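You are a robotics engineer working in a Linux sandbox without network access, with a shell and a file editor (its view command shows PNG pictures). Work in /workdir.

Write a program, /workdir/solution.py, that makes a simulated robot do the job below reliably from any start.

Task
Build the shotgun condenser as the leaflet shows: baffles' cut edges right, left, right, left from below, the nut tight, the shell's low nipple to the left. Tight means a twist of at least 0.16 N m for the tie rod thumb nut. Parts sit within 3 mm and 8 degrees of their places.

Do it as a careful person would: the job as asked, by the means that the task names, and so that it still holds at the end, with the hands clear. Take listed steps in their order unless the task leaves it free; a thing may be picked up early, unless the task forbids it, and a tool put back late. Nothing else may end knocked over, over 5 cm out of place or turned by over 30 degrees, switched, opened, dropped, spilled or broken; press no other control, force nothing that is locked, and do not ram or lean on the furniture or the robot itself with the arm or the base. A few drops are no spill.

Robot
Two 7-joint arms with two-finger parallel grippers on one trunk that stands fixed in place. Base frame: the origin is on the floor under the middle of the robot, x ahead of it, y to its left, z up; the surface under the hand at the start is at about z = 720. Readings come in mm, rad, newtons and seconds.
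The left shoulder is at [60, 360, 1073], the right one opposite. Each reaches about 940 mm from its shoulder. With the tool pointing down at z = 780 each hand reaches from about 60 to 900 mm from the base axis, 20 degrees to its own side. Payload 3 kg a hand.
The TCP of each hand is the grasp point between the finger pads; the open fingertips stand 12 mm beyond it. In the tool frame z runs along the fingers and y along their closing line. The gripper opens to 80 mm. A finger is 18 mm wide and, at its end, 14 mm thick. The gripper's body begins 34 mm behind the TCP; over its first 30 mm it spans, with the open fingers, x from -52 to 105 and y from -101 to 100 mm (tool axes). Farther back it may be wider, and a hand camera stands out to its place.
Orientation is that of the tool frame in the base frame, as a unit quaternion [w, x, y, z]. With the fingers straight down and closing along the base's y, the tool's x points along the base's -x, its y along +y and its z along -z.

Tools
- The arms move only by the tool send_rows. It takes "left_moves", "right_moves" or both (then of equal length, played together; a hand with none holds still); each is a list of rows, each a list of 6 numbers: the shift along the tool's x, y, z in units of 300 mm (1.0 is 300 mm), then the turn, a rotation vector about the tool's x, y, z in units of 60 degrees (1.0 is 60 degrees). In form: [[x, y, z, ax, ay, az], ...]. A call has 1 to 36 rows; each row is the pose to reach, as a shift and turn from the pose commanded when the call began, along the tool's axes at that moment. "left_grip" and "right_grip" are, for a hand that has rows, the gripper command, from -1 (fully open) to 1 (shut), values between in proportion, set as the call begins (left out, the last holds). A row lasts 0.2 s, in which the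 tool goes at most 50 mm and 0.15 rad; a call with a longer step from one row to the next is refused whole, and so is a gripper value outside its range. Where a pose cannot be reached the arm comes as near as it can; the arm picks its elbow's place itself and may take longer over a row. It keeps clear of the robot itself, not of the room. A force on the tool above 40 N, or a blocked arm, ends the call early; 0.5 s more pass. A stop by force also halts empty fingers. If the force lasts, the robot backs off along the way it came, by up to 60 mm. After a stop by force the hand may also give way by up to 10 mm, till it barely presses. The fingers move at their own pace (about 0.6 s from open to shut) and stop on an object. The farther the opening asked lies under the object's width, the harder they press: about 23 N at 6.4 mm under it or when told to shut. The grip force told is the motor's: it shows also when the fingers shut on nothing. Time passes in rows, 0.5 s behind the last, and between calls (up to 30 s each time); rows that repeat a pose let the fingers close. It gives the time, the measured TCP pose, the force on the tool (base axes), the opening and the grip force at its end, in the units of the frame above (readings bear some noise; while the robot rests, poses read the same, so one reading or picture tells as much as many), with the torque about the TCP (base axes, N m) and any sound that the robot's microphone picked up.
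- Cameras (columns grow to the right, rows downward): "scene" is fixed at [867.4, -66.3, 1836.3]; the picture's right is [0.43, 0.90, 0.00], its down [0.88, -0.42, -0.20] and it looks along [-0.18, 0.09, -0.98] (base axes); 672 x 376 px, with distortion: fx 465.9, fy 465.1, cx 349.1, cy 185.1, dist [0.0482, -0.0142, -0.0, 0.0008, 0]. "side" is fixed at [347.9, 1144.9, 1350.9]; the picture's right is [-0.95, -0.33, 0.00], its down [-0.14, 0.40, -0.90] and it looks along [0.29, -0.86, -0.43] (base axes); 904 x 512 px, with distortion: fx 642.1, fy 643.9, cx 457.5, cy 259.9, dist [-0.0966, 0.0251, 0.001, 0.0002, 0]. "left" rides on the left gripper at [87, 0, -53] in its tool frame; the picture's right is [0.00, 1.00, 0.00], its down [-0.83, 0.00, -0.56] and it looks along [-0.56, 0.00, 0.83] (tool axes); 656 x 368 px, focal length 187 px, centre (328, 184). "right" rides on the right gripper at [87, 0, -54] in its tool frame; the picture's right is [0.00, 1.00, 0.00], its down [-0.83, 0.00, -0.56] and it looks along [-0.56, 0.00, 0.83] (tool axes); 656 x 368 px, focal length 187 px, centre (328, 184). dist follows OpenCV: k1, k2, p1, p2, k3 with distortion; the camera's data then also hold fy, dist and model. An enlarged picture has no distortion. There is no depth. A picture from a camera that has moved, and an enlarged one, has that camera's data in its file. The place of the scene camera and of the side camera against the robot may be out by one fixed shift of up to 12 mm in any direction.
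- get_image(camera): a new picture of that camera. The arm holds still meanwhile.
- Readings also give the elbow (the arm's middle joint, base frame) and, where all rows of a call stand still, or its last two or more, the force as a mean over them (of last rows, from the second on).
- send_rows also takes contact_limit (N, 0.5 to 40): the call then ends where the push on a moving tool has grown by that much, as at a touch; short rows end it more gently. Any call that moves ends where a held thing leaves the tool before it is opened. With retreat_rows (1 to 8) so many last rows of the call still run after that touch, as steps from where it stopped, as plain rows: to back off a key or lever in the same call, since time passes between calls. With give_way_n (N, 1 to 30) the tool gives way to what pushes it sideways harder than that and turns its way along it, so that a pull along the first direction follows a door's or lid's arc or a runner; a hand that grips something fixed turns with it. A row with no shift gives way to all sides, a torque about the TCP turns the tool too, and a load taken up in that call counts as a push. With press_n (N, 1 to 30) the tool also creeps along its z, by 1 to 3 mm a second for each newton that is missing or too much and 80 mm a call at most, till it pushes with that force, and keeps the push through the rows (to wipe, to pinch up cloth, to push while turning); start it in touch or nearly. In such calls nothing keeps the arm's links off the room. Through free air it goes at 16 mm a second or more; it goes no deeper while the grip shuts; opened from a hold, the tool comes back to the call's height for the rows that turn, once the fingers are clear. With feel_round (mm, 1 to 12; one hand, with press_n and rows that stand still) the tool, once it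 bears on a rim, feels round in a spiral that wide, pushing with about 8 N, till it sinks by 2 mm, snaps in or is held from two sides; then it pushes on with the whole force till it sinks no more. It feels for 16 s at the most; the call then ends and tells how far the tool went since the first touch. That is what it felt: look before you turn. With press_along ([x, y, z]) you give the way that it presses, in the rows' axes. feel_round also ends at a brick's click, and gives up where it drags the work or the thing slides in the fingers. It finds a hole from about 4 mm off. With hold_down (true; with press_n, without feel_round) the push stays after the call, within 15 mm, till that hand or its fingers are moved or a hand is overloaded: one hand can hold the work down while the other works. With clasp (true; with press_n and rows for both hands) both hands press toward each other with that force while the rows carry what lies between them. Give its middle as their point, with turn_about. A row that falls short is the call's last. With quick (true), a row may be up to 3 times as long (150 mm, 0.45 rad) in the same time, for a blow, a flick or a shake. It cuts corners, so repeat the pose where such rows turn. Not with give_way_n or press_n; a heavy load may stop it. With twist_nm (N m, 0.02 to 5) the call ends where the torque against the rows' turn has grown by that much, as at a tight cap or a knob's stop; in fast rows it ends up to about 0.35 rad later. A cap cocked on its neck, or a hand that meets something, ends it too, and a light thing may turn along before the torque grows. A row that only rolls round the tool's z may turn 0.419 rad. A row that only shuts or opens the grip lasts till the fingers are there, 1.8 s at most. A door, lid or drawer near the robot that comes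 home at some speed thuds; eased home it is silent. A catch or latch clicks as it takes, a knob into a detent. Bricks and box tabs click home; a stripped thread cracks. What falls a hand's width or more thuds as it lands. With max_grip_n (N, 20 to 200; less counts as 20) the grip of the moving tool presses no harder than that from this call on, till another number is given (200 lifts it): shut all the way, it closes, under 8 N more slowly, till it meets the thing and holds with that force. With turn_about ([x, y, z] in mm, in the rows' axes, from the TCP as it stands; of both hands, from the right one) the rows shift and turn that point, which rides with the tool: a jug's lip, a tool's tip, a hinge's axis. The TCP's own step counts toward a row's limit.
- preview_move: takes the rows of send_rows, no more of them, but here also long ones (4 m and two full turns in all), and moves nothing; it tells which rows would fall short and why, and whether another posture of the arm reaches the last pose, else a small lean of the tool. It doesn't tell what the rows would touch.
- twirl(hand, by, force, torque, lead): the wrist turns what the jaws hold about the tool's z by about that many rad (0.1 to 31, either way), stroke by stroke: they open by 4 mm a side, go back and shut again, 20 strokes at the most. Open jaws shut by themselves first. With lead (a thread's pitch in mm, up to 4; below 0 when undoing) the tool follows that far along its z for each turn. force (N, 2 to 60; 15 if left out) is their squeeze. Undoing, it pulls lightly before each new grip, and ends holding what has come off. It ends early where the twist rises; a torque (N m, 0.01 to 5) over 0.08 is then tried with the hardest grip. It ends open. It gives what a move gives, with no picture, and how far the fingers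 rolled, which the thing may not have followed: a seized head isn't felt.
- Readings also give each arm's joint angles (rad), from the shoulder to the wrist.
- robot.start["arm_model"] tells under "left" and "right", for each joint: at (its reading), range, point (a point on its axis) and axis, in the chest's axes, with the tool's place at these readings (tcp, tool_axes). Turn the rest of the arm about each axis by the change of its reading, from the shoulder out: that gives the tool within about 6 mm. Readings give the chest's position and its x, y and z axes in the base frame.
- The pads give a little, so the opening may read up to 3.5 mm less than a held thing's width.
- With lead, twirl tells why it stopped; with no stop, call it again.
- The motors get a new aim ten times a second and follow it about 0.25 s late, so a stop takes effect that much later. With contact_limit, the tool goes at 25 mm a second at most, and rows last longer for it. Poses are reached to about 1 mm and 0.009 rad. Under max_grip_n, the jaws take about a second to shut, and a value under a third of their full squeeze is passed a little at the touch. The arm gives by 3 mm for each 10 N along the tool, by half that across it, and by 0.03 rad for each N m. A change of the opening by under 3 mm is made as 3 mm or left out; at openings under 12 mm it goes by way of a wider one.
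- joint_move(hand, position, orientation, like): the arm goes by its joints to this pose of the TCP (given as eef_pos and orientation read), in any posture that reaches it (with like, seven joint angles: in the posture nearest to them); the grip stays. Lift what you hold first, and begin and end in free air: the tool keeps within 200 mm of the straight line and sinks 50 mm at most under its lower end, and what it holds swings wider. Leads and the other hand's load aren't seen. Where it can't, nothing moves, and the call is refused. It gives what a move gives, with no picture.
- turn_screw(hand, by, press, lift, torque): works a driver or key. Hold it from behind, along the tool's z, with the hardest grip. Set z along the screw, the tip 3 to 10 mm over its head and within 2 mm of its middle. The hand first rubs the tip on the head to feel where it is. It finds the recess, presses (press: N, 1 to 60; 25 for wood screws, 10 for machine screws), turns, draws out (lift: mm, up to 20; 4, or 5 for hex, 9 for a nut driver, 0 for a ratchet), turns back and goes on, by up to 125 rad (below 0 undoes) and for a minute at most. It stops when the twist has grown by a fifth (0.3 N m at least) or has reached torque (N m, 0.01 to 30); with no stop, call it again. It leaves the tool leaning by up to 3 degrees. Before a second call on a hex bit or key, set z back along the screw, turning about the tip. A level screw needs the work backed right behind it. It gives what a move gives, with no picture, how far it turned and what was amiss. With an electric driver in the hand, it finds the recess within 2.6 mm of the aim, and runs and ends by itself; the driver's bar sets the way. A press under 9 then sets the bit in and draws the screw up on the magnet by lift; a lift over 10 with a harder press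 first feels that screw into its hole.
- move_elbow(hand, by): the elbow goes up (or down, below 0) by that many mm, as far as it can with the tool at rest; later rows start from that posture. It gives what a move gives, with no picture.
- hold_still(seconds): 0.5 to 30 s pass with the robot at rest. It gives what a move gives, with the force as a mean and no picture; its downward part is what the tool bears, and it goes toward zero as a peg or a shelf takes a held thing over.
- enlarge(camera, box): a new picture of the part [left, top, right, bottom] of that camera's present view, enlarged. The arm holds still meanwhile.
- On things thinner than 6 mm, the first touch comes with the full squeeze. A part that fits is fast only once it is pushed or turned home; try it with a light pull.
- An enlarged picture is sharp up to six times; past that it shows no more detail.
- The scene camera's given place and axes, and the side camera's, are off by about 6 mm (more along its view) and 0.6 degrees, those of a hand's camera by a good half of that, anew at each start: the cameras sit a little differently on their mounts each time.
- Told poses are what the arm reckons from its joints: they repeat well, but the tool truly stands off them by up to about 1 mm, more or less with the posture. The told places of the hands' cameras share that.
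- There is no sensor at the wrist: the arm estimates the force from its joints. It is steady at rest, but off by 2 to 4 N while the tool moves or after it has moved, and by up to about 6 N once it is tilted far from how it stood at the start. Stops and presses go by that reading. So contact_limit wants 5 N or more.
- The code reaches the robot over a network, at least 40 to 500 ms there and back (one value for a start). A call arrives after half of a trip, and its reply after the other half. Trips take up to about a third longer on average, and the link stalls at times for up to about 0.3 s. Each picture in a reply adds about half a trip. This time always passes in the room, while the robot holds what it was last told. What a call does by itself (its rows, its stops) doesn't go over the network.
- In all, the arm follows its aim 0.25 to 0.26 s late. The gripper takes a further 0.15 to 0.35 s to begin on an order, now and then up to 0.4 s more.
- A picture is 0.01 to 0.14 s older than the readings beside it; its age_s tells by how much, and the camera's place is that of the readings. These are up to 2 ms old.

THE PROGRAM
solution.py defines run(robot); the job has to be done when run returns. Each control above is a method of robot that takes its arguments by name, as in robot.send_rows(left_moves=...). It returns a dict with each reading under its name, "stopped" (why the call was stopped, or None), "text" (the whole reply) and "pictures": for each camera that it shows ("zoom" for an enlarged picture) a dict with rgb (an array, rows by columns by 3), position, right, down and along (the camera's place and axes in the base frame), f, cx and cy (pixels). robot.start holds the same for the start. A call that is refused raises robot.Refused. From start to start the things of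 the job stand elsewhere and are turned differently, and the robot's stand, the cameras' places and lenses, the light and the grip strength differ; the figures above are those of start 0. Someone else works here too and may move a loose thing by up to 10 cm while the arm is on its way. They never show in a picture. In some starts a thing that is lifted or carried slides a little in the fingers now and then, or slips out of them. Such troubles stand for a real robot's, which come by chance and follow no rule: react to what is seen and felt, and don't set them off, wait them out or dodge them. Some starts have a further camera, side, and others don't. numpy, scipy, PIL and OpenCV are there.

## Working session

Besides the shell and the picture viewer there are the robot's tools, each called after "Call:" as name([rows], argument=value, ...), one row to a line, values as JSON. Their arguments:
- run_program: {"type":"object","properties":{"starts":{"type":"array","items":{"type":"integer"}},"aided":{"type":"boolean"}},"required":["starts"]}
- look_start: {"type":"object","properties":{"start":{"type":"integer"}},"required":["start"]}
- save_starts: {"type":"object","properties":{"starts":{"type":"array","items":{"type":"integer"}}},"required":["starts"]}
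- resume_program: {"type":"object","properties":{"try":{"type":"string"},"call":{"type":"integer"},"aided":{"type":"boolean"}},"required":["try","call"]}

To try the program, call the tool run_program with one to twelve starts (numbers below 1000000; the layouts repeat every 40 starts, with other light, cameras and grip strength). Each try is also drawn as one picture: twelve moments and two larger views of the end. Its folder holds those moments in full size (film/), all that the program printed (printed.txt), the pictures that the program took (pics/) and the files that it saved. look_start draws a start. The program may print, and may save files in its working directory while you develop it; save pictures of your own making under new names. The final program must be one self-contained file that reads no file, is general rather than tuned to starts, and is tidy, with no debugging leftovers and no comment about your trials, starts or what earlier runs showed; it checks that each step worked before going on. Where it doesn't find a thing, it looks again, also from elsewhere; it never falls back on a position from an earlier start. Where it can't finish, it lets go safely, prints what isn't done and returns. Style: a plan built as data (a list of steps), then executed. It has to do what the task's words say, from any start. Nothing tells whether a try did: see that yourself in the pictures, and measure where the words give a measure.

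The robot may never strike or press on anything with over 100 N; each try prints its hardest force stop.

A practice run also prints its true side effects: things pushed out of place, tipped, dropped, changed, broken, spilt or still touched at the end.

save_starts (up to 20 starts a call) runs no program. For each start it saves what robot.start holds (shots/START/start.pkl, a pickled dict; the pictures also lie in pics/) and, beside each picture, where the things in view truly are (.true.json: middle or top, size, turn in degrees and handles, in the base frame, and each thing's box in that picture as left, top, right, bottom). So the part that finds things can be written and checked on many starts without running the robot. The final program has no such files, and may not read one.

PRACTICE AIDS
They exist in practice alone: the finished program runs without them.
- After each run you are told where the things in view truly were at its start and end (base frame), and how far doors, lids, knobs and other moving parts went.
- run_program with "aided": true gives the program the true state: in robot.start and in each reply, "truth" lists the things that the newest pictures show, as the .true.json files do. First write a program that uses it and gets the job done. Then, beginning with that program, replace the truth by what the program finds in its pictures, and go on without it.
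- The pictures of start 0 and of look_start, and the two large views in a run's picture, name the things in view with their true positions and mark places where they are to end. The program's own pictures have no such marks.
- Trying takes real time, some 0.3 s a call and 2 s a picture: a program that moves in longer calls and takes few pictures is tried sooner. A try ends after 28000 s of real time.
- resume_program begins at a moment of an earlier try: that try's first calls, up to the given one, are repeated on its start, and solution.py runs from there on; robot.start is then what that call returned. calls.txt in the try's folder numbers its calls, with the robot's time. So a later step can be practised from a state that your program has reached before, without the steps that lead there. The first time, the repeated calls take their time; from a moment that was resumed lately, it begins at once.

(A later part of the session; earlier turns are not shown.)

```bash
cd /workdir && cat src/40_hand.py src/50_holds.py
```

```text
# ---------------------------------------------------------------- the hands

SHOULDERS = {"left": (60, 360, 1073), "right": (60, -360, 1073)}
EASIEST_YAW = {"left": -45, "right": 45}
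UPPER_ARM, FOREARM, WRIST_BACK, WRIST_OFFSET = 326.0, 393.0, 207.0, 88.0
WRIST_YAW_RANGE, LEAST_WRIST_BEND = 150.0, -13.0
TABLE_HEIGHT, UNWINDING_HEIGHT, FULL_OPENING = 720.0, 1120.0, 80.0


class Mishap(Exception):
    """Something did not go as planned; the step is to be tried again."""


class Hand:
    """An arm with its gripper and camera. Its poses are given in the station's frame."""

    def __init__(self, robot, side):
        self.robot, self.side = robot, side
        self.mount, self.calibrated = np.eye(4), False
        self.unreached, self.shortfalls = [], 0
        self.set_station(shift(z=TABLE_HEIGHT - TABLE_Z))
        self.read(robot.start)
        self.aim = self.measured
        self.first_pose, self.first_joints = self.measured, robot.start[f"{side}_joint angles"]
        self.lens = robot.start["pictures"][side]
        self.camera_in_tool = inverse(self.measured) @ told_pose(self.lens)

    def read(self, reply):
        w, *xyz = reply[f"{self.side}_orientation"]
        self.measured = shift(*reply[f"{self.side}_eef_pos"])
        self.measured[:3, :3] = Rotation.from_quat([*xyz, w]).as_matrix()
        self.gap = reply[f"{self.side}_finger_gap"]
        self.reply = reply

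    def follow(self, reply, aim=None):
        """Takes in a reply; the aim is kept only where the arm has got there."""
        self.read(reply)
        arrived = aim is not None and not reply["stopped"] and np.less(apart(aim, self.measured), (1.8, 1.0)).all()
        self.aim = aim if arrived else self.measured

    @property
    def pose(self):
        return inverse(self.station) @ self.aim

    @property
    def fingers(self):
        return finger_shape(round(self.gap)).solids.at(self.pose)

    def set_station(self, station):
        self.station, self.shoulder = station, apply(inverse(station), SHOULDERS[self.side])

    def heading(self, position):
        return bearing(position - self.shoulder)

    def yaw_strain(self, pose):
        return wrap(tool_angles(pose)[0] - self.heading(pose[:3, 3]) - EASIEST_YAW[self.side])

    def coordinates(self, pose):
        """Position, yaw, pitch and roll, with the yaw counted within the wrist's range."""
        angles = tool_angles(pose)
        angles[0] = wrap(angles[0], self.heading(pose[:3, 3]) + EASIEST_YAW[self.side])
        return np.r_[pose[:3, 3], angles]

    def wrist(self, pose):
        """The way from the shoulder to the wrist at this pose."""
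        flange = apply(pose, -WRIST_BACK * Z) - self.shoulder
        return flange - WRIST_OFFSET * unit(flange - (flange @ pose[:3, 2]) * pose[:3, 2])

    def reach_left(self, pose):
        """How much farther the arm could stretch at this pose."""
        return UPPER_ARM + FOREARM - np.linalg.norm(self.wrist(pose))

    def wrist_bend(self, pose):
        """How far the tool is bent down from the line of the forearm."""
        wrist = self.wrist(pose)
        span = np.linalg.norm(wrist)
        cosine = (span ** 2 + FOREARM ** 2 - UPPER_ARM ** 2) / (2 * span * FOREARM)
        return angle_between(wrist, pose[:3, 2]) - np.degrees(np.arccos(min(cosine, 1.0)))

    def reaches(self, pose):
        return (self.reach_left(pose) > 3 and abs(self.yaw_strain(pose)) < WRIST_YAW_RANGE
                and self.wrist_bend(pose) > LEAST_WRIST_BEND
                and not any(np.less(apart(pose, other), (150, 20)).all() for other in self.unreached))

    def within_reach(self, pose):
        """The pose, drawn toward the shoulder as far as it has to be."""
        inward = unit((self.shoulder - pose[:3, 3]) * (1, 1, 0))
        while self.reach_left(pose) < 8:
            pose = shift(*3 * inward) @ pose
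        return pose

    def path(self, poses, step, step_angle=7.3):
        """Poses in small steps from the first of the given ones through the others."""
        corners, steps = [self.coordinates(pose) for pose in poses], []
        for a, b in zip(corners, corners[1:]):
            count = max(np.linalg.norm(b[:3] - a[:3]) / step, np.linalg.norm(b[3:] - a[3:]) / step_angle)
            steps += list(np.linspace(a, b, int(count + 0.9999) + 1)[1:])
        return [shift(*c[:3]) @ tool_turn(*c[3:]) for c in steps or corners[-1:]]

    def rows(self, poses):
        changes = [inverse(self.pose) @ pose for pose in poses]
        return [np.r_[change[:3, 3] / 300, rotation_of(change) / 60].tolist() for change in changes]

    def send(self, rows, opening=None, **options):
        if opening is not None:
            options[f"{self.side}_grip"] = 1 - 2 * min(opening, FULL_OPENING) / FULL_OPENING
        return self.robot.send_rows(**{f"{self.side}_moves": rows}, **options)

    def move(self, *poses, step=45.0, opening=None, feel=None):
        """Goes through the poses. With feel, a touch of that many N ends the move and is reported."""
        options = {} if feel is None else {"contact_limit": feel}
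        while poses:
            steps = self.path([self.pose, *poses], step)
            rows = list(itertools.takewhile(lambda row: np.linalg.norm(row[3:]) < 2.6, self.rows(steps[:36])))
            goal, poses = steps[len(rows) - 1], steps[len(rows):]
            self.follow(self.send(rows, opening, **options), self.station @ goal)
            stopped = self.reply["stopped"]
            if stopped and (feel is None or "left the tool" in stopped):
                raise Mishap(stopped)
            if stopped:
                return True
            if np.greater(apart(self.pose, goal), (3, 2)).any(): note("SHORT", show(goal), show(self.pose), len(poses), self.reply[self.side + "_joint angles"])  #dev
            if np.greater(apart(self.pose, goal), (40, 20) if poses else (5, 3)).any():
                self.unreached.append(goal)
                self.shortfalls += 1
                raise Mishap("the arm fell short")
        return False

    def unwind(self):
        """Brings the arm back by its joints to the posture in which it began."""
        x, y, z, w = Rotation.from_matrix(self.first_pose[:3, :3]).as_quat()
        position = [*self.first_pose[:2, 3], UNWINDING_HEIGHT]
        self.follow(self.robot.joint_move(hand=self.side, position=position, orientation=[w, x, y, z],
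                                          like=list(self.first_joints)))
        self.shortfalls = 0
        note("unwind", show(self.pose), told(self.reply), self.reply[self.side + "_joint angles"])  #dev

    def grip(self, opening):
        """Opens or shuts the fingers; where a force cuts that short, the hand gives way and they go on."""
        for _ in range(3):
            self.follow(self.send([[0.0] * 6], opening), self.aim)
            if not self.reply["stopped"]:
                return

    def feel_in(self):
        """Feels round for the way down, with a part that bears on a rim."""
        down = -self.pose[2, :3]
        self.follow(self.send([[0.0] * 6] * 3, press_n=10, feel_round=3, press_along=down.tolist()))
        note("FEEL", [l for l in self.reply["text"].splitlines() if not l.startswith(("left", "right", "chest", "clock"))])  #dev

    def twirl(self, torque, pitch):
        """Turns a nut down its thread, stroke by stroke; tells whether the twist has risen."""
        self.follow(self.robot.twirl(hand=self.side, by=31, force=15, torque=torque, lead=pitch))
        note("twirl", show(self.pose), self.gap, told(self.reply))  #dev
        return bool(self.reply["stopped"])

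    def roll(self, degrees, torque):
        """Turns the tool slowly about its own axis, till it meets that much twist at the most."""
        before = self.pose  #dev
        poses = [self.pose @ turn(Z, angle) for angle in np.linspace(0, degrees, 31)[1:]]
        self.follow(self.send(self.rows(poses), twist_nm=torque))
        note("roll", torque, rotation_of(inverse(before) @ self.pose)[2], self.gap, self.reply[self.side + "_finger_force"], self.reply[self.side + "_moment"], self.reply["stopped"])  #dev

    def look(self, points, blockers, tiles=1):
        """A picture that just shows the points, pieced together from so many enlargements at the most."""
        size = np.array(self.lens["rgb"].shape[1::-1], float)
        local = apply(inverse(self.pose @ self.camera_in_tool @ self.mount), points)
        pixels = (self.lens["cx"], self.lens["cy"]) + self.lens["f"] * local[:, :2] / np.maximum(local[:, 2:], 20)
        low, high = np.clip([pixels.min(0) - 2, pixels.max(0) + 2], 0, size)
        tile = size * np.clip(max((high - low) / size / (1, tiles)), 1 / 6, 0.99)
        count = int(np.clip(np.ceil((high - low)[1] / tile[1] - 0.01), 1, size[1] // tile[1]))
        whole = tile * (1, count)
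        corner = np.clip((low + high - whole) / 2, 0, size - whole)
        boxes = [np.r_[corner + tile * (0, k), corner + tile * (1, k + 1)].tolist() for k in range(count)]
        pictures = [self.robot.enlarge(camera=self.side, box=box)["pictures"]["zoom"] for box in boxes]
        self.tiles = pictures  #dev
        picture = dict(pictures[-1], cy=pictures[0]["cy"], rgb=pieced([p["rgb"] for p in pictures]))
        self.aim = told_pose(picture) @ inverse(self.camera_in_tool)
        return View(picture, self.station, self.mount, blockers + self.fingers)
# ---------------------------------------------------------------- choosing how to hold a part

END_PITCHES = (0, 8, 16, 26, 36, 45, 55, 62, 70)
SIDE_PITCHES = (45, 55, 64, 73, 82, 90, 98, 107, 116, 125, 135, 145)
# How far beside the pads' middle and beyond the TCP the part's axis may lie, with a cost for each.
BITES = [(1.5 * abs(side) + cost, side, bite) for side in (0, 3, -3, 5.5, -5.5)
         for bite, cost in ((4, 0), (7, 4), (9.5, 14))] + [(40, 0, 11.9)]
HEADROOM, RELEASE_GAP, SHOVE_GAP = 14.0, 6.0, 8.0


@functools.lru_cache(maxsize=None)
def hand_shape(opening):
    return finger_shape(opening).joined(PALM)


@functools.lru_cache(maxsize=None)
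def hold_pose(height, pitch, side, bite):
    """The tool's pose when its pads take a part's axis at that height."""
    return shift(z=height) @ tool_turn(0, pitch) @ shift(-side, 0, -bite)


def lowest_point(tool):
    return apply(tool, hand_shape(40).cloud)[:, 2].min()


def overhead(tool, top, kind=None, hold=None):
    """The tool's pose raised till the hand and what it holds pass over the given top."""
    lowest = lowest_point(tool)
    if hold is not None:
        lowest = min(lowest, apply(tool @ inverse(hold), kind.shape.cloud)[:, 2].min())
    return raised(tool, max(0.0, top + HEADROOM - lowest))


def cheapest(options, work_out, bound=np.inf):
    """The best of (cost, option) pairs, where work_out gives an option's further cost and its result."""
    best = None
    for cost, option in sorted(options, key=lambda pair: pair[0]):
        if cost >= bound:
            break
        further, result = work_out(option)
        if cost + further < bound:
            bound, best = cost + further, result
    return (np.inf, None) if best is None else (bound, best)


def crowding(room, tool, opening):
    """A cost for how near the hand comes to other things on its way down to a pose."""
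    gap = 3.0
    if room.solids.distance(apply(tool, hand_shape(round(opening)).cloud[::7])) < 0.8:
        return np.inf
    for height in (0, 12, 40):
        gap = min(gap, room.clearance(hand_shape(round(opening)), raised(tool, height)))
        if gap < 0.8:
            return np.inf
    return 10 * (3 - gap)


def turning(hand, tool):
    return abs(wrap(tool_angles(tool)[0] - hand.heading(tool[:3, 3]))) / 25


@dataclass(eq=False)
class Drop:
    """A way of letting go of a part."""
    target: object
    hold: np.ndarray                # the hold for which it was chosen
    pose: np.ndarray                # the part's pose as it is let go
    rest: np.ndarray                # the pose in which it is then to stay
    run: float                      # how far above its release it may first meet something
    on_touch: bool                  # whether it is pushed down till it bears

    @property
    def tool(self):
        return self.pose @ self.hold

    def with_hold(self, hold):
        """The same for a hold that differs only by a turn about the part's axis."""
        change = self.hold @ inverse(hold)
        return replace(self, hold=hold, pose=self.pose @ change, rest=self.rest @ change)


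@dataclass(eq=False)
class Seat:
    """A part's place in the condenser; the heights are those of its underside."""
    pose: np.ndarray
    entry: float                    # where it first meets something
    releases: tuple                 # where it may be let go, the best first; from above its seat it slides down
    steepest: float = 50.0          # the most that the tool may be pitched
    yaws: tuple = tuple(range(0, 360, 15))
    over_tubes: bool = False
    final, lying, play = True, False, 1.0

    def drops(self, kind, hold):
        if angle_between(hold[:3, 2], -Z) > self.steepest:
            return
        spins = range(0, 360, kind.period) if kind.period else np.subtract(self.yaws, tool_angles(hold)[0])
        for rank, height in enumerate(self.releases):
            for rest in [self.pose @ turn(Z, spin) for spin in spins]:
                pose = raised(rest, height - rest[2, 3])
                yield 6 * rank, Drop(self, hold, pose, rest, self.entry - height, height <= rest[2, 3])

    def aftermath(self, hand, room, part):
        return 0.0


@dataclass(eq=False)
class Stand:
    """A place on the mat where a part can be stood up or laid down, to be taken anew."""
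    pose: np.ndarray
    lying: bool
    final, over_tubes, play = False, False, 2.5

    def drops(self, kind, hold):
        def tilted(angle):
            return resting(kind.shape, turn(Y, angle) @ turn(Z, -tool_angles(hold)[0]) @ shift(*-kind.middle))

        tilts = [side * tilt for tilt in kind.attitudes if 45 < tilt < 135 for side in (1, -1)] if self.lying else [0]
        for tilt, lean in itertools.product(tilts, sorted({kind.lean * share for share in (0, 0.5, -0.5, 1, -1)})):
            pose, rest = tilted(tilt + lean), tilted(tilt)
            if lowest_point(pose @ hold) > 0.8:
                cost = abs(lean) + angle_between((pose @ hold)[:3, 2], -Z) / 4
                for place in [self.pose @ turn(Z, yaw) for yaw in range(0, 360, 30)]:
                    yield cost, Drop(self, hold, place @ pose, place @ rest, 0.0, True)

    def aftermath(self, hand, room, part):
        """A cost for taking the part again from here, by its top."""
        if room.solids.distance(part.cloud + 6 * Z) < 5.5:
            return np.inf
        if not self.lying:
            return 0.0
        tool = shift(*apply(part.pose, part.kind.grips[0] * Z)) @ tool_turn(bearing(part.pose[:2, 2]), -45)
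        tool = raised(tool, max(0.0, 3 - lowest_point(tool)))
        if not hand.reaches(tool):
            return np.inf
        rolls_to_edge = abs(part.pose[1, 2])
        return crowding(room, tool, part.kind.width + 12) + turning(hand, tool) + 15 * rolls_to_edge


@dataclass(eq=False)
class Carry:
    hand: Hand
    part: Part
    hold: np.ndarray                # the tool's pose in the part's frame
    opening: float
    drop: Drop                      # None for a part that is only to be set aside
    seat: Seat = None               # None for a part that is only to be cleared away
    twist: float = 0.0              # of the tubes that it is to go over
    mishaps: int = 0

    @property
    def pick(self):
        return self.part.pose @ self.hold


class Chooser:
    """Chooses holds with which a hand can take a part of one kind and bring it to one of the targets."""

    def __init__(self, hand, part, targets, room, top):
        self.hand, self.kind, self.origin, self.targets, self.top = hand, part.kind, part.middle, targets, top
        self.rooms = {target: room.near(target.pose[:3, 3], 330) for target in targets}
        self.known_drops = {}

    def reaches(self, tool, hold):
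        return self.hand.reaches(tool) and self.hand.reaches(overhead(tool, self.top, self.kind, hold))

    def drop(self, hold):
        """The best way of letting go with this hold, as (cost, drop)."""
        def work_out(drop):
            if not self.reaches(drop.tool, hold):
                return np.inf, None
            room, eye = self.rooms[drop.target], (drop.tool @ self.hand.camera_in_tool)[:3, 3]
            cost = crowding(room, drop.tool, self.kind.width + RELEASE_GAP)
            if cost < np.inf:
                cost += drop.target.aftermath(self.hand, room, Part(self.kind, drop.rest))
                cost += 25 * room.solids.hide(apply(drop.pose, self.kind.shape.cloud[::3]), eye).mean()
            return cost, drop

        options = []
        for target in self.targets:
            detour = 0.0 if target.final else np.linalg.norm(target.pose[:3, 3] - self.origin) / 20
            options += [(cost + detour + turning(self.hand, drop.tool), drop)
                        for cost, drop in target.drops(self.kind, hold)]
        return cheapest(options, work_out)

    def styles(self):
        """The holds about the part's x axis, with their costs: on its top, or for laying it down on its side."""
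        lying = self.targets[0].lying
        heights, pitches = (self.kind.grips, SIDE_PITCHES) if lying else (self.kind.grips[:1], END_PITCHES)
        for height, pitch, (cost, side, bite) in itertools.product(heights, pitches, BITES):
            cost += abs(height - self.kind.height / 2) / 3 if lying else pitch
            for signed in {pitch, -pitch}:
                yield cost, (height, signed, side, bite)

    def picks(self, part):
        """The holds that the hand can reach on the part as it lies, with their costs."""
        styles = list(self.styles())
        for pose in part.poses():
            level = bearing(pose[2, :2]) if np.hypot(*pose[2, :2]) > 0.1 and self.kind is not BAFFLE else 0.0
            for spin in np.add(self.kind.spins, level):
                spun_pose = pose @ turn(Z, spin)
                for cost, style in styles if abs(spun_pose[2, 1]) < 0.3 else ():
                    tool = spun_pose @ hold_pose(*style)
                    if tool[2, 2] < -0.6 and self.hand.reaches(tool):
                        lean = angle_between(tool[:3, 2], -Z) / 4 + 30 * abs(spun_pose[2, 1])
                        yield cost + lean + turning(self.hand, tool), (pose, spin, style)

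    def carry(self, part, room, bound=np.inf):
        """The best way of taking the part from among the room's other things, as (cost, carry)."""
        kind, room = self.kind, room.near(part.middle, 330)

        def work_out(option):
            pose, spin, style = option
            hold = turn(Z, spin) @ hold_pose(*style)
            key = style, round(spin % kind.period, 1) if kind.period else 0
            if self.known_drops.get(key, (0,))[0] == np.inf or not self.reaches(pose @ hold, hold):
                return np.inf, None
            gaps = [(0, kind.width + 12), (6, kind.width + 6)]
            cost, opening = cheapest(gaps, lambda gap: (crowding(room, pose @ hold, gap), gap))
            if opening is None or kind.shape.clearance(hand_shape(round(kind.width + 8)), hold) < 0:
                return np.inf, None
            if key not in self.known_drops:
                self.known_drops[key] = self.drop(hold)
            drop_cost, drop = self.known_drops[key]
            return cost + drop_cost, drop and Carry(self.hand, Part(kind, pose), hold, opening, drop.with_hold(hold))

        return cheapest(self.picks(part), work_out, bound)

    def grab(self, part, room, bound=np.inf):
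        """The best rough hold across a part, just to set it aside, as (cost, carry)."""
        room, cloud = room.near(part.middle, 330), part.cloud
        deepest = max(cloud[:, 2].min() + 1, part.middle[2] - 12)

        def work_out(option):
            yaw, pitch, lift, margin = option
            tool = shift(*part.middle) @ tool_turn(yaw, pitch)
            across = apply(inverse(tool), cloud)[:, 1]
            tool = tool @ shift(y=(across.min() + across.max()) / 2)
            tool = raised(tool, deepest + lift - apply(tool, finger_shape(40).cloud)[:, 2].min())
            hold, opening = inverse(part.pose) @ tool, np.ptp(across) + margin
            if opening > FULL_OPENING or not self.reaches(tool, hold) or part.kind.shape.clearance(PALM, hold) < 0:
                return np.inf, None
            cost = crowding(room, tool, opening) + turning(self.hand, tool) + np.ptp(across) / 4
            return cost, Carry(self.hand, Part(part.kind, part.pose), hold, opening, None)

        lifts = [lift for lift in (0, 2, 5, 9) if deepest + lift < cloud[:, 2].max() - 1]
        options = itertools.product(range(0, 360, 15), (0, 16, -16, 36, -36), lifts, (12, 6))
        return cheapest([(abs(o[1]) + 14 * o[2] - o[3], o) for o in options], work_out, bound)

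    def shove(self, part, room):
        """The shortest push by shut fingers to where a part can be held, as (cost, (hand, pose, way))."""
        cloud, fist = part.cloud, hand_shape(0)

        def at_foot(place, yaw, pitch=0):
            tool = shift(*place) @ tool_turn(yaw, pitch)
            return raised(tool, cloud[:, 2].min() + 2 - lowest_point(tool))

        @functools.lru_cache(maxsize=None)
        def stroke(heading):
            for length in range(20, 500, 20):
                way = apply(turn(Z, heading), length * X)
                if room.solids.distance(cloud + way + 2 * Z) < -2:
                    return None
                holds = [at_foot(part.middle + way, heading + yaw) for yaw in ((0,) if part.lies else (0, 90, -90))]
                if any(crowding(room, hold, part.kind.width + 10) < np.inf for hold in holds):
                    return way

        def work_out(option):
            heading, yaw, pitch, aside = option
            way = stroke(heading)
            if way is None:
                return np.inf, None
            tool = at_foot(part.middle + apply(turn(Z, heading), aside * Y), heading + yaw, pitch)
            tips = apply(tool, finger_shape(0).cloud)
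            ahead = (tips[tips[:, 2] < cloud[:, 2].max() + 2] @ unit(way)).max() - (cloud @ unit(way)).min()
            first = shift(*-(ahead + SHOVE_GAP) * unit(way)) @ tool
            poses = [shift(*share * way) @ first for share in np.linspace(0, 1, 9)]
            if all(self.reaches(pose, None) and room.clearance(fist, pose) > 0.8 for pose in poses):
                return np.linalg.norm(way) / 5 + turning(self.hand, first), (self.hand, first, way)
            return np.inf, None

        axis = bearing(part.pose[:2, 2]) if part.lies else 0.0
        swings = (0, 7, -7, 180, 187, 173) if part.lies else range(0, 360, 30)
        options = itertools.product(swings, (90, -90, 0, 180), (0, 12, -12, 16, 24, -24, 35),
                                    (0, 3.5, -3.5, 6, -6, 8.5, -8.5))
        return cheapest([(30 * bool(swing % 180) + abs(pitch) / 4 + 3 * abs(aside), (axis + swing, yaw, pitch, aside))
                         for swing, yaw, pitch, aside in options], work_out)
```

```bash
cd /workdir && cat src/60_bench.py src/80_plan.py
```

```text
# ---------------------------------------------------------------- the bench: looking and moving about

OTHER_SIDE = {"left": "right", "right": "left"}
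PARKING = {"left": (380, 450, 1050), "right": (380, -450, 1050)}
FIRST_LOOKOUTS = [(560, -150, 1060), (480, 50, 1060), (660, -300, 1060)]
AREAS = {"left": ((-25, 215), (175, 300)), "right": ((45, -275), (255, 215))}
OUTSKIRTS = [((-60, 0), (180, 150)), ((240, 0), (130, 150)), ((0, 520), (240, 130)), ((45, -560), (280, 130))]
VANTAGES = [(0, 0, 300), (30, 240, 260), (-40, -240, 260)]
CARRYING_GAP, CARRYING_STEP, LANE_X = 22.0, 30.0, (-40, 40)


def corners(middle, half, heights=(TABLE_Z, 30)):
    return np.array(list(itertools.product(*zip(np.subtract(middle, half), np.add(middle, half)), heights)), float)


def around(points, margin):
    return np.concatenate([points + margin * way for way in (X, Y, Z, -X, -Y, -Z)])


class Bench:
    """What is known of the parts, and the hand that is at work."""

    def __init__(self, robot):
        self.robot = robot
        self.hands = {side: Hand(robot, side) for side in SHOULDERS}
        self.hand = None
        self.loose, self.built = [], []
        self.carry = None           # the part in the fingers
        self.released = None        # a part let go over its seat, and not yet seen there
        self.lost_at = {}           # for each kind, where a part of it went missing
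        self.snags = Shape()        # unseen things that the fingers have met
        self.ghosts = []            # parts that were seen, but then were not there

    @property
    def top(self):
        return max([ROD_TIP_Z] + [part.cloud[:, 2].max() for part in self.built])

    def others(self, without=None):
        return [part for part in self.loose + self.built if part is not without]

    @property
    def held(self):
        return Part(self.carry.part.kind, self.hand.pose @ inverse(self.carry.hold))

    def room(self, without=None):
        return with_parts(GROUND.joined(easel_shape(self.loose)), self.others(without))

    def known(self, kind):
        return [part for part in self.loose if part.kind is kind]

    def look(self, points, without=None, tiles=1):
        return self.hand.look(points, with_parts(GROUND, self.others(without)).solids, tiles)

    def overhead(self, tool):
        load = (self.carry.part.kind, self.carry.hold) if self.carry else ()
        return overhead(tool, self.top, *load)

    def ascent(self, end):
        """Poses that take the hand straight up to the end, gently at first."""
        start = self.hand.pose
        return [raised(start, h) for h in (2, 5, 10, 18, 30) if start[2, 3] + h < end[2, 3]] + [end]

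    def is_close(self, pose):
        return np.linalg.norm((pose - self.hand.pose)[:2, 3]) < 25 and apart(self.hand.pose, pose)[1] < 10

    def travel(self, pose, opening=None):
        """Goes up, over everything, and straight down to the pose."""
        hand = self.hand
        if self.is_close(pose):
            return hand.move(pose, opening=opening)
        start, arrival = self.overhead(hand.pose), self.overhead(pose)
        way = [hand.within_reach(self.overhead(step)) for step in hand.path([start, arrival], 40, 7)[:-1]]
        return hand.move(*self.ascent(start), *way, arrival, pose, opening=opening)

    def convey(self, tool):
        """Carries the held part to above a pose: low, where there is room, and along the middle of the mat."""
        hand, room, held = self.hand, self.room(), self.held
        load = hand_shape(round(hand.gap)).joined(held.kind.shape, inverse(self.carry.hold))
        askew = np.hypot(*(held.middle - hand.pose[:3, 3])[:2]) > 15
        dangle = np.linalg.norm(held.cloud - hand.pose[:3, 3], axis=1).max() if askew else 0.0
        dangling = Shape.circle(held.kind.width / 2, -dangle, 8)[0]

        def lowest(pose):
            pose = self.overhead(resting(load, pose))
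            while True:
                spare = min(room.clearance(load, pose), room.solids.distance(dangling + pose[:3, 3])) - CARRYING_GAP
                if spare < 3:
                    return pose
                pose = raised(pose, -spare)

        start, end = hand.coordinates(hand.pose), hand.coordinates(tool)
        inward = np.clip(held.middle[0], *LANE_X) - held.middle[0]
        share = abs(inward) / (abs(inward) + np.linalg.norm(end[:2] - start[:2]) + 1)
        bend = np.r_[start[:3] + inward * X, start[3:] + share * (end - start)[3:]]
        detour = [shift(*bend[:3]) @ tool_turn(*bend[3:])] if abs(end[1] - start[1]) > 100 else []
        way = [hand.within_reach(step) for step in hand.path([hand.pose, *detour, tool], CARRYING_STEP, 7)[:-1]]
        way = [lowest(step) for step in (hand.pose, *way, tool)]
        heights = maximum_filter1d([step[2, 3] for step in way], 3, mode="nearest")
        heights = np.minimum(np.maximum.accumulate(heights), np.maximum.accumulate(heights[::-1])[::-1])
        first, *way, last = [raised(step, height - step[2, 3]) for step, height in zip(way, heights)]
        note("convey", [int(h) for h in heights])  #dev
        hand.move(*self.ascent(first), *map(hand.within_reach, way), lowest(last), step=CARRYING_STEP + 2)

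    def park(self):
        self.travel(inverse(self.hand.station) @ shift(*PARKING[self.hand.side]) @ DOWN, FULL_OPENING)

    def use(self, side):
        """Makes this the hand at work, with the other one out of the way."""
        if self.hand is not self.hands[side]:
            self.hand = self.hands[OTHER_SIDE[side]]
            self.park()
            self.hand = self.hands[side]
        if not self.hand.calibrated:
            self.calibrate()

    def find_base(self):
        """Finds the base roughly, and sets the station's frame there."""
        hand = self.hand
        for lookout in FIRST_LOOKOUTS:
            self.travel(inverse(hand.station) @ shift(*lookout) @ DOWN, FULL_OPENING)
            middle = hand.pose[:2, 3] + (120, 90)
            view = hand.look(corners(middle, (260, 260)), Solids([]))
            poses = [shift(*middle + step) for step in itertools.product((-120, 0, 120), repeat=2)]
            score, pose = search([view], BASE, poses, grid(2.5, 60, 60), 2.5, most_points=120)[0]
            note("base", score, show(hand.station @ pose))  #dev
            if score > 0.5:
                return hand.set_station(hand.station @ pose)
        raise Mishap("the base is not to be seen")

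    def calibrate(self):
        """Looks at the base from several sides, to learn where it is and how the camera sits."""
        hand, other = self.hand, self.hands[OTHER_SIDE[self.hand.side]]
        if not other.calibrated:
            self.find_base()
        heading, views = hand.heading(np.zeros(3)), []
        for yaw, pitch, back in ((65, 0, 60), (0, -30, 130), (-65, 0, 60), (0, 25, 50)):
            position = apply(turn(Z, heading), (-back - abs(yaw) / 5, -yaw / 2.5, 200))
            self.travel(self.hand.within_reach(shift(*position) @ tool_turn(heading + yaw, pitch)), FULL_OPENING)
            views.append(hand.look(corners((0, 0), (65, 95)), with_parts(Shape(), self.built).solids))
        pose, mount = calibrate(views, np.eye(4))
        note("calibrated", hand.side, show(hand.station @ pose), show(mount), quality(views, BASE, pose))  #dev
        if quality(views, BASE, pose) < 0.5:
            raise Mishap("the pictures of the base do not agree")
        hand.set_station(hand.station @ pose)
        hand.mount, hand.calibrated = mount, True
        if not other.calibrated:
            other.set_station(hand.station)

    def confirm(self, part):
        """Looks closely at a part that is thought to lie somewhere; if it is there, gives the evidence."""
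        view = self.look(around(part.cloud, 12), without=part)
        score, seen = identified(view, part)
        note("confirm", part.kind.name, score, show(part.pose), "->", show(seen.pose))  #dev
        if score < part.kind.sure:
            return None
        part.pose = seen.pose
        return score

    def examine(self, part):
        """Goes close to a part to confirm it, from a second side if need be."""
        for swing in (40, -40):
            above = self.overhead(shift(*part.middle) @ tool_turn(self.hand.heading(part.middle) + swing))
            self.travel(self.hand.within_reach(above), FULL_OPENING)
            if self.confirm(part):
                return True
        return False

    def forget(self, part):
        """Notes that a part is not where it was thought to be."""
        self.loose.remove(part)
        self.ghosts.append(part)
        self.lost_at[part.kind] = part.middle

    def is_new(self, part, score=1.0):
        """Whether a sighting is neither of a known thing nor one that has misled too often."""
        misled = sum(ghost.kind is part.kind and np.linalg.norm(ghost.middle - part.middle) < 5
                     and abs(ghost.tilt - part.tilt) < 30 for ghost in self.ghosts)
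        return (misled < (2 if score < 0.8 else 4)
                and with_parts(BASE, self.loose + self.built).solids.distance(part.middle[None]) > 0.5)

    def sightings(self, kind, middle, half):
        """Parts of a kind that seem to lie in an area, the upright ones first, as (evidence, part)."""
        cells, size = pieces(middle, half, np.multiply(kind.tolerance, (75, 125)))
        views = [self.look(corners(cell, size + 5 + kind.height / 3)) for cell in cells]
        for tilts in (list(kind.attitudes)[:1], list(kind.attitudes)[1:]):
            found = []
            for view, cell in zip(views, cells):
                view.blockers += with_parts(Shape(), self.known(kind)).solids
                found += [match for match in leads(view, kind, cell, size, tilts) if match[0] > 0.38]
            found.sort(key=lambda match: -match[0])
            note("leads", kind.name, tilts, [(round(a, 2), p.middle.round().astype(int).tolist()) for a, p in found[:8]])  #dev
            for _, part in found[:8]:
                if self.is_new(part) and (score := self.confirm(part)) and self.is_new(part, score):
                    yield score, part

    def overlook(self, middle, half, vantage):
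        """Takes a hand to a vantage over an area."""
        if self.hand is None or abs(middle[1]) > 150:
            self.use("left" if middle[1] > 0 else "right")
        lookout = shift(middle[0] - half[0] + 150, middle[1]) @ shift(*vantage) @ DOWN
        self.travel(self.hand.within_reach(lookout), FULL_OPENING)

    def scan(self, kind, wanted, area, vantage, beyond_doubt=1.0):
        """Looks over an area, from a vantage, till the wanted number of parts of a kind is known."""
        middle, half = np.array(area, float)
        self.overlook(middle, half, vantage)
        for home in kind.homes:
            part = Part(kind, home)
            if (abs(part.middle[:2] - middle) < half).all() and self.is_new(part):
                self.loose += [part] if (score := self.confirm(part)) and self.is_new(part, score) else []
        doubtful, sightings = [], self.sightings(kind, middle, half)
        while len(self.known(kind)) < wanted and (sighting := next(sightings, None)):
            if sighting[0] > beyond_doubt:
                self.loose.append(sighting[1])
            else:
                doubtful.append(sighting)
        for _, part in sorted(doubtful, key=lambda sighting: -sighting[0])[:4]:
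            if len(self.known(kind)) < wanted and self.is_new(part):
                (self.loose if self.examine(part) and self.is_new(part) else self.ghosts).append(part)

    def review(self, area):
        """Looks again at the parts in an area, and for those of them that a falling part has struck."""
        middle, half = np.array(area, float)
        self.overlook(middle, half, VANTAGES[0])
        near = [part for part in self.loose if (abs(part.middle[:2] - middle) < half).all()]
        moved = [part for part in near if not self.confirm(part)]
        counts = {part.kind: len(self.known(part.kind)) for part in moved}
        self.loose = [part for part in self.loose if part not in moved]
        note("REVIEW moved", [part.kind.name for part in moved])  #dev
        for kind in sorted(counts, key=lambda kind: -kind.width):
            self.scan(kind, counts[kind], area, VANTAGES[0])

    def find(self, kind, wanted, side):
        """Looks for parts of a kind where one went missing and on their side; longer if none is known."""
        places, lost = [(AREAS[side], vantage) for vantage in VANTAGES], self.lost_at.pop(kind, None)
        if lost is not None:
            near = [((lost[:2], (150, 150)), vantage) for vantage in VANTAGES]
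            places = near[:2] + places[:1] + near[2:] + places[1:]
        for k, (area, vantage) in enumerate(places):
            if len(self.known(kind)) >= (wanted if k < 3 else 1):
                return
            if k == 1:
                self.review(area)
            self.scan(kind, wanted, area, vantage)

    def comb(self, kind, side):
        """Looks for a part of a kind everywhere else."""
        for vantage, area in itertools.product(VANTAGES, OUTSKIRTS + [AREAS[OTHER_SIDE[side]]]):
            if not self.known(kind):
                self.scan(kind, 1, area, vantage)
# ---------------------------------------------------------------- the plan

PATIENCE, VAIN_SEARCH = 20, 10
CONE_OVERLAP = 15.8
THREAD_PITCH, THREAD_RUN, NUT_TORQUE, MOST_NUT_TORQUE = 0.8, 5.5, 0.25, 0.6


@dataclass(eq=False)
class Step:
    name: str
    action: str
    side: str
    kind: Kind = None
    seat: Seat = None


def build_plan():
    """The leaflet's steps, in its order."""
    plan = [Step("look over the right side", "survey", "right"), Step("look over the left side", "survey", "left")]
    for k, hole in enumerate(HOLES, 1):
        seat = Seat(shift(*hole, SEAT_Z), PLUG_Z, (SEAT_Z, SEAT_Z + 3, SEAT_Z + 6), steepest=90)
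        plan.append(Step(f"tube {k}", "fit", "left", TUBE, seat))
    height = PLUG_Z
    for k, cut in enumerate(("right", "left", "right", "left", None), 1):
        releases = (ROD_TIP_Z - 11, ROD_TIP_Z - 8, ROD_TIP_Z - 6)
        seat = Seat(shift(z=height), ROD_TIP_Z, releases, yaws=(0, 90, 180, 270))
        plan.append(Step(f"spacer {k}", "fit", "left", SPACER, seat))
        height += SPACER_HEIGHT
        if cut:
            pose = shift(z=height) @ turn(Z, 0 if cut == "left" else 180)
            seat = Seat(pose, ROD_TIP_Z, (TUBE_TOP_Z - 14, TUBE_TOP_Z - 9), over_tubes=True)
            plan.append(Step(f"baffle {k}, cut edge {cut}", "fit", "left", BAFFLE, seat))
            height += BAFFLE_THICKNESS
    plan.append(Step("tube sheet", "fit", "right", SHEET, Seat(shift(z=height), ROD_TIP_Z, (height,), over_tubes=True)))
    height += SHEET_THICKNESS
    start = height + THREAD_RUN
    plan.append(Step("thumb nut on the rod", "fit", "right", NUT, Seat(shift(z=start - 0.3), ROD_TIP_Z, (start,))))
    plan.append(Step("thumb nut tight", "tighten", "right", seat=Seat(shift(z=height), ROD_TIP_Z, (start,))))
    seat = Seat(shift(z=SEAT_Z), ROD_TIP_Z - 9, (SEAT_Z,), steepest=28)
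    plan.append(Step("shell, low nipple left", "fit", "right", SHELL, seat))
    height = SEAT_Z + SHELL_LENGTH - CONE_OVERLAP
    plan.append(Step("cone", "fit", "right", CONE, Seat(shift(z=height), ROD_TIP_Z, (height,), steepest=28)))
    return plan


class Job(Work):
    """Carries out a plan. Each action tells whether its step is done."""

    def __init__(self, robot, plan):
        super().__init__(robot)
        self.to_do = list(plan)
        self.troubled, self.patience = False, PATIENCE

    def needed(self, kind):
        return sum(step.kind is kind for step in self.to_do)

    def survey(self, step):
        self.use(step.side)
        kinds = {later.kind for later in self.to_do if later.kind and later.side == step.side}
        for vantage in VANTAGES:
            for kind in sorted(kinds, key=lambda kind: (-len(kind.homes), -kind.height)):
                if len(self.known(kind)) < self.needed(kind):
                    self.scan(kind, self.needed(kind), AREAS[step.side], vantage, beyond_doubt=0.75)
        return True

    def fetch(self, step):
        """Finds and takes a part for the step, or else one that may hide it."""
        kind = step.kind
        if kind in self.lost_at or not self.known(kind):
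            self.find(kind, self.needed(kind), step.side)
        propped = max((part for part in self.loose if part.is_propped), key=lambda part: part.middle[2], default=None)
        if propped and not self.known(kind):
            self.lost_at[kind] = propped.middle
            note("PROPPED")  #dev
            return self.take([propped], None, step.side)
        self.comb(kind, step.side)
        if not self.known(kind):
            self.ghosts, self.patience = [], self.patience - VAIN_SEARCH
            raise Mishap(f"no {kind.name} is to be seen")
        return self.take(self.known(kind), step.seat, step.side)

    def fit(self, step):
        if not self.carry and not self.released:
            self.fetch(step)
            inject(self, step)  #dev
        if self.carry and self.carry.drop:
            self.lower()
            self.let_go()
        elif self.carry:
            self.set_aside()
        return self.released is not None and self.check_seat(step.seat)

    def over_nut(self, side):
        """Takes a hand over the nut, as upright as its reach allows; gives the tool's turn."""
        for lean, hand in itertools.product(range(7), (self.hands[side], self.hands[OTHER_SIDE[side]])):
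            attitude = tool_turn(hand.heading(np.zeros(3)), lean)
            above = self.overhead(shift(z=ROD_TIP_Z) @ attitude)
            if hand.reaches(above):
                self.use(hand.side)
                self.travel(above, NUT.width + 12)
                return attitude
        raise Mishap("the nut is out of reach")

    def tighten(self, step):
        """Runs the nut down its thread, tries its twist and sees that it bears on the tube sheet."""
        nut = self.built[-1]
        attitude, hand = self.over_nut(step.side), self.hand
        nut.pose = step.seat.pose
        view = self.look(np.concatenate([around(nut.cloud, 12), COLLAR]), nut, tiles=3)
        tool = self.base_pose(view, nut) @ raised(nut.pose, NUT.grips[0]) @ attitude @ shift(z=-7.5)
        if hand.move(raised(tool, 22), raised(tool, 4), tool, feel=TOUCH):
            raise Mishap("the fingers met something on their way down")
        stops = 0
        for _ in range(5):
            stops += hand.twirl(NUT_TORQUE, THREAD_PITCH)
            hand.move(tool, opening=NUT.width + 12)
            if stops == 2:
                break
        hand.grip(0)
        hand.roll(90, MOST_NUT_TORQUE)
        hand.grip(NUT.width + 12)
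        self.rise()
        score, pose = self.inspect(nut, max(step.seat.releases))
        if score < 0.3 or (pose - nut.pose)[2, 3] > 1.2 or not stops:
            raise Mishap("the nut is not tight on the tube sheet")
        return True

    def withdraw(self, step):
        """Puts down whatever is still held and takes the hand away."""
        if self.carry:
            self.set_aside()
        self.park()
        return True

    def perform(self, step):
        """Tries a step till it is done, or too often."""
        self.patience = PATIENCE
        while self.patience > 0:
            self.patience -= 1
            try:
                if self.troubled:
                    self.recover()
                    self.troubled = False
                if getattr(self, step.action)(step):
                    return True
            except (Mishap, self.robot.Refused) as mishap:
                print(f"{step.name}: {mishap}")
                note("MISHAP", mishap)  #dev
                self.troubled = True
        return False


def run(robot):
    robot = Spy(robot)  #dev
    job = Job(robot, build_plan())
    prepare(job)  #dev
    while job.to_do:
        note("STEP", job.to_do[0].name); TAG[0] = job.to_do[0].name; save_state(job)  #dev
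        if not job.perform(job.to_do[0]):
            break
        job.to_do.pop(0)
    job.perform(Step("hands clear", "withdraw", job.hand.side))
    print("Not done: " + ", ".join(step.name for step in job.to_do) if job.to_do else "Done.")
```

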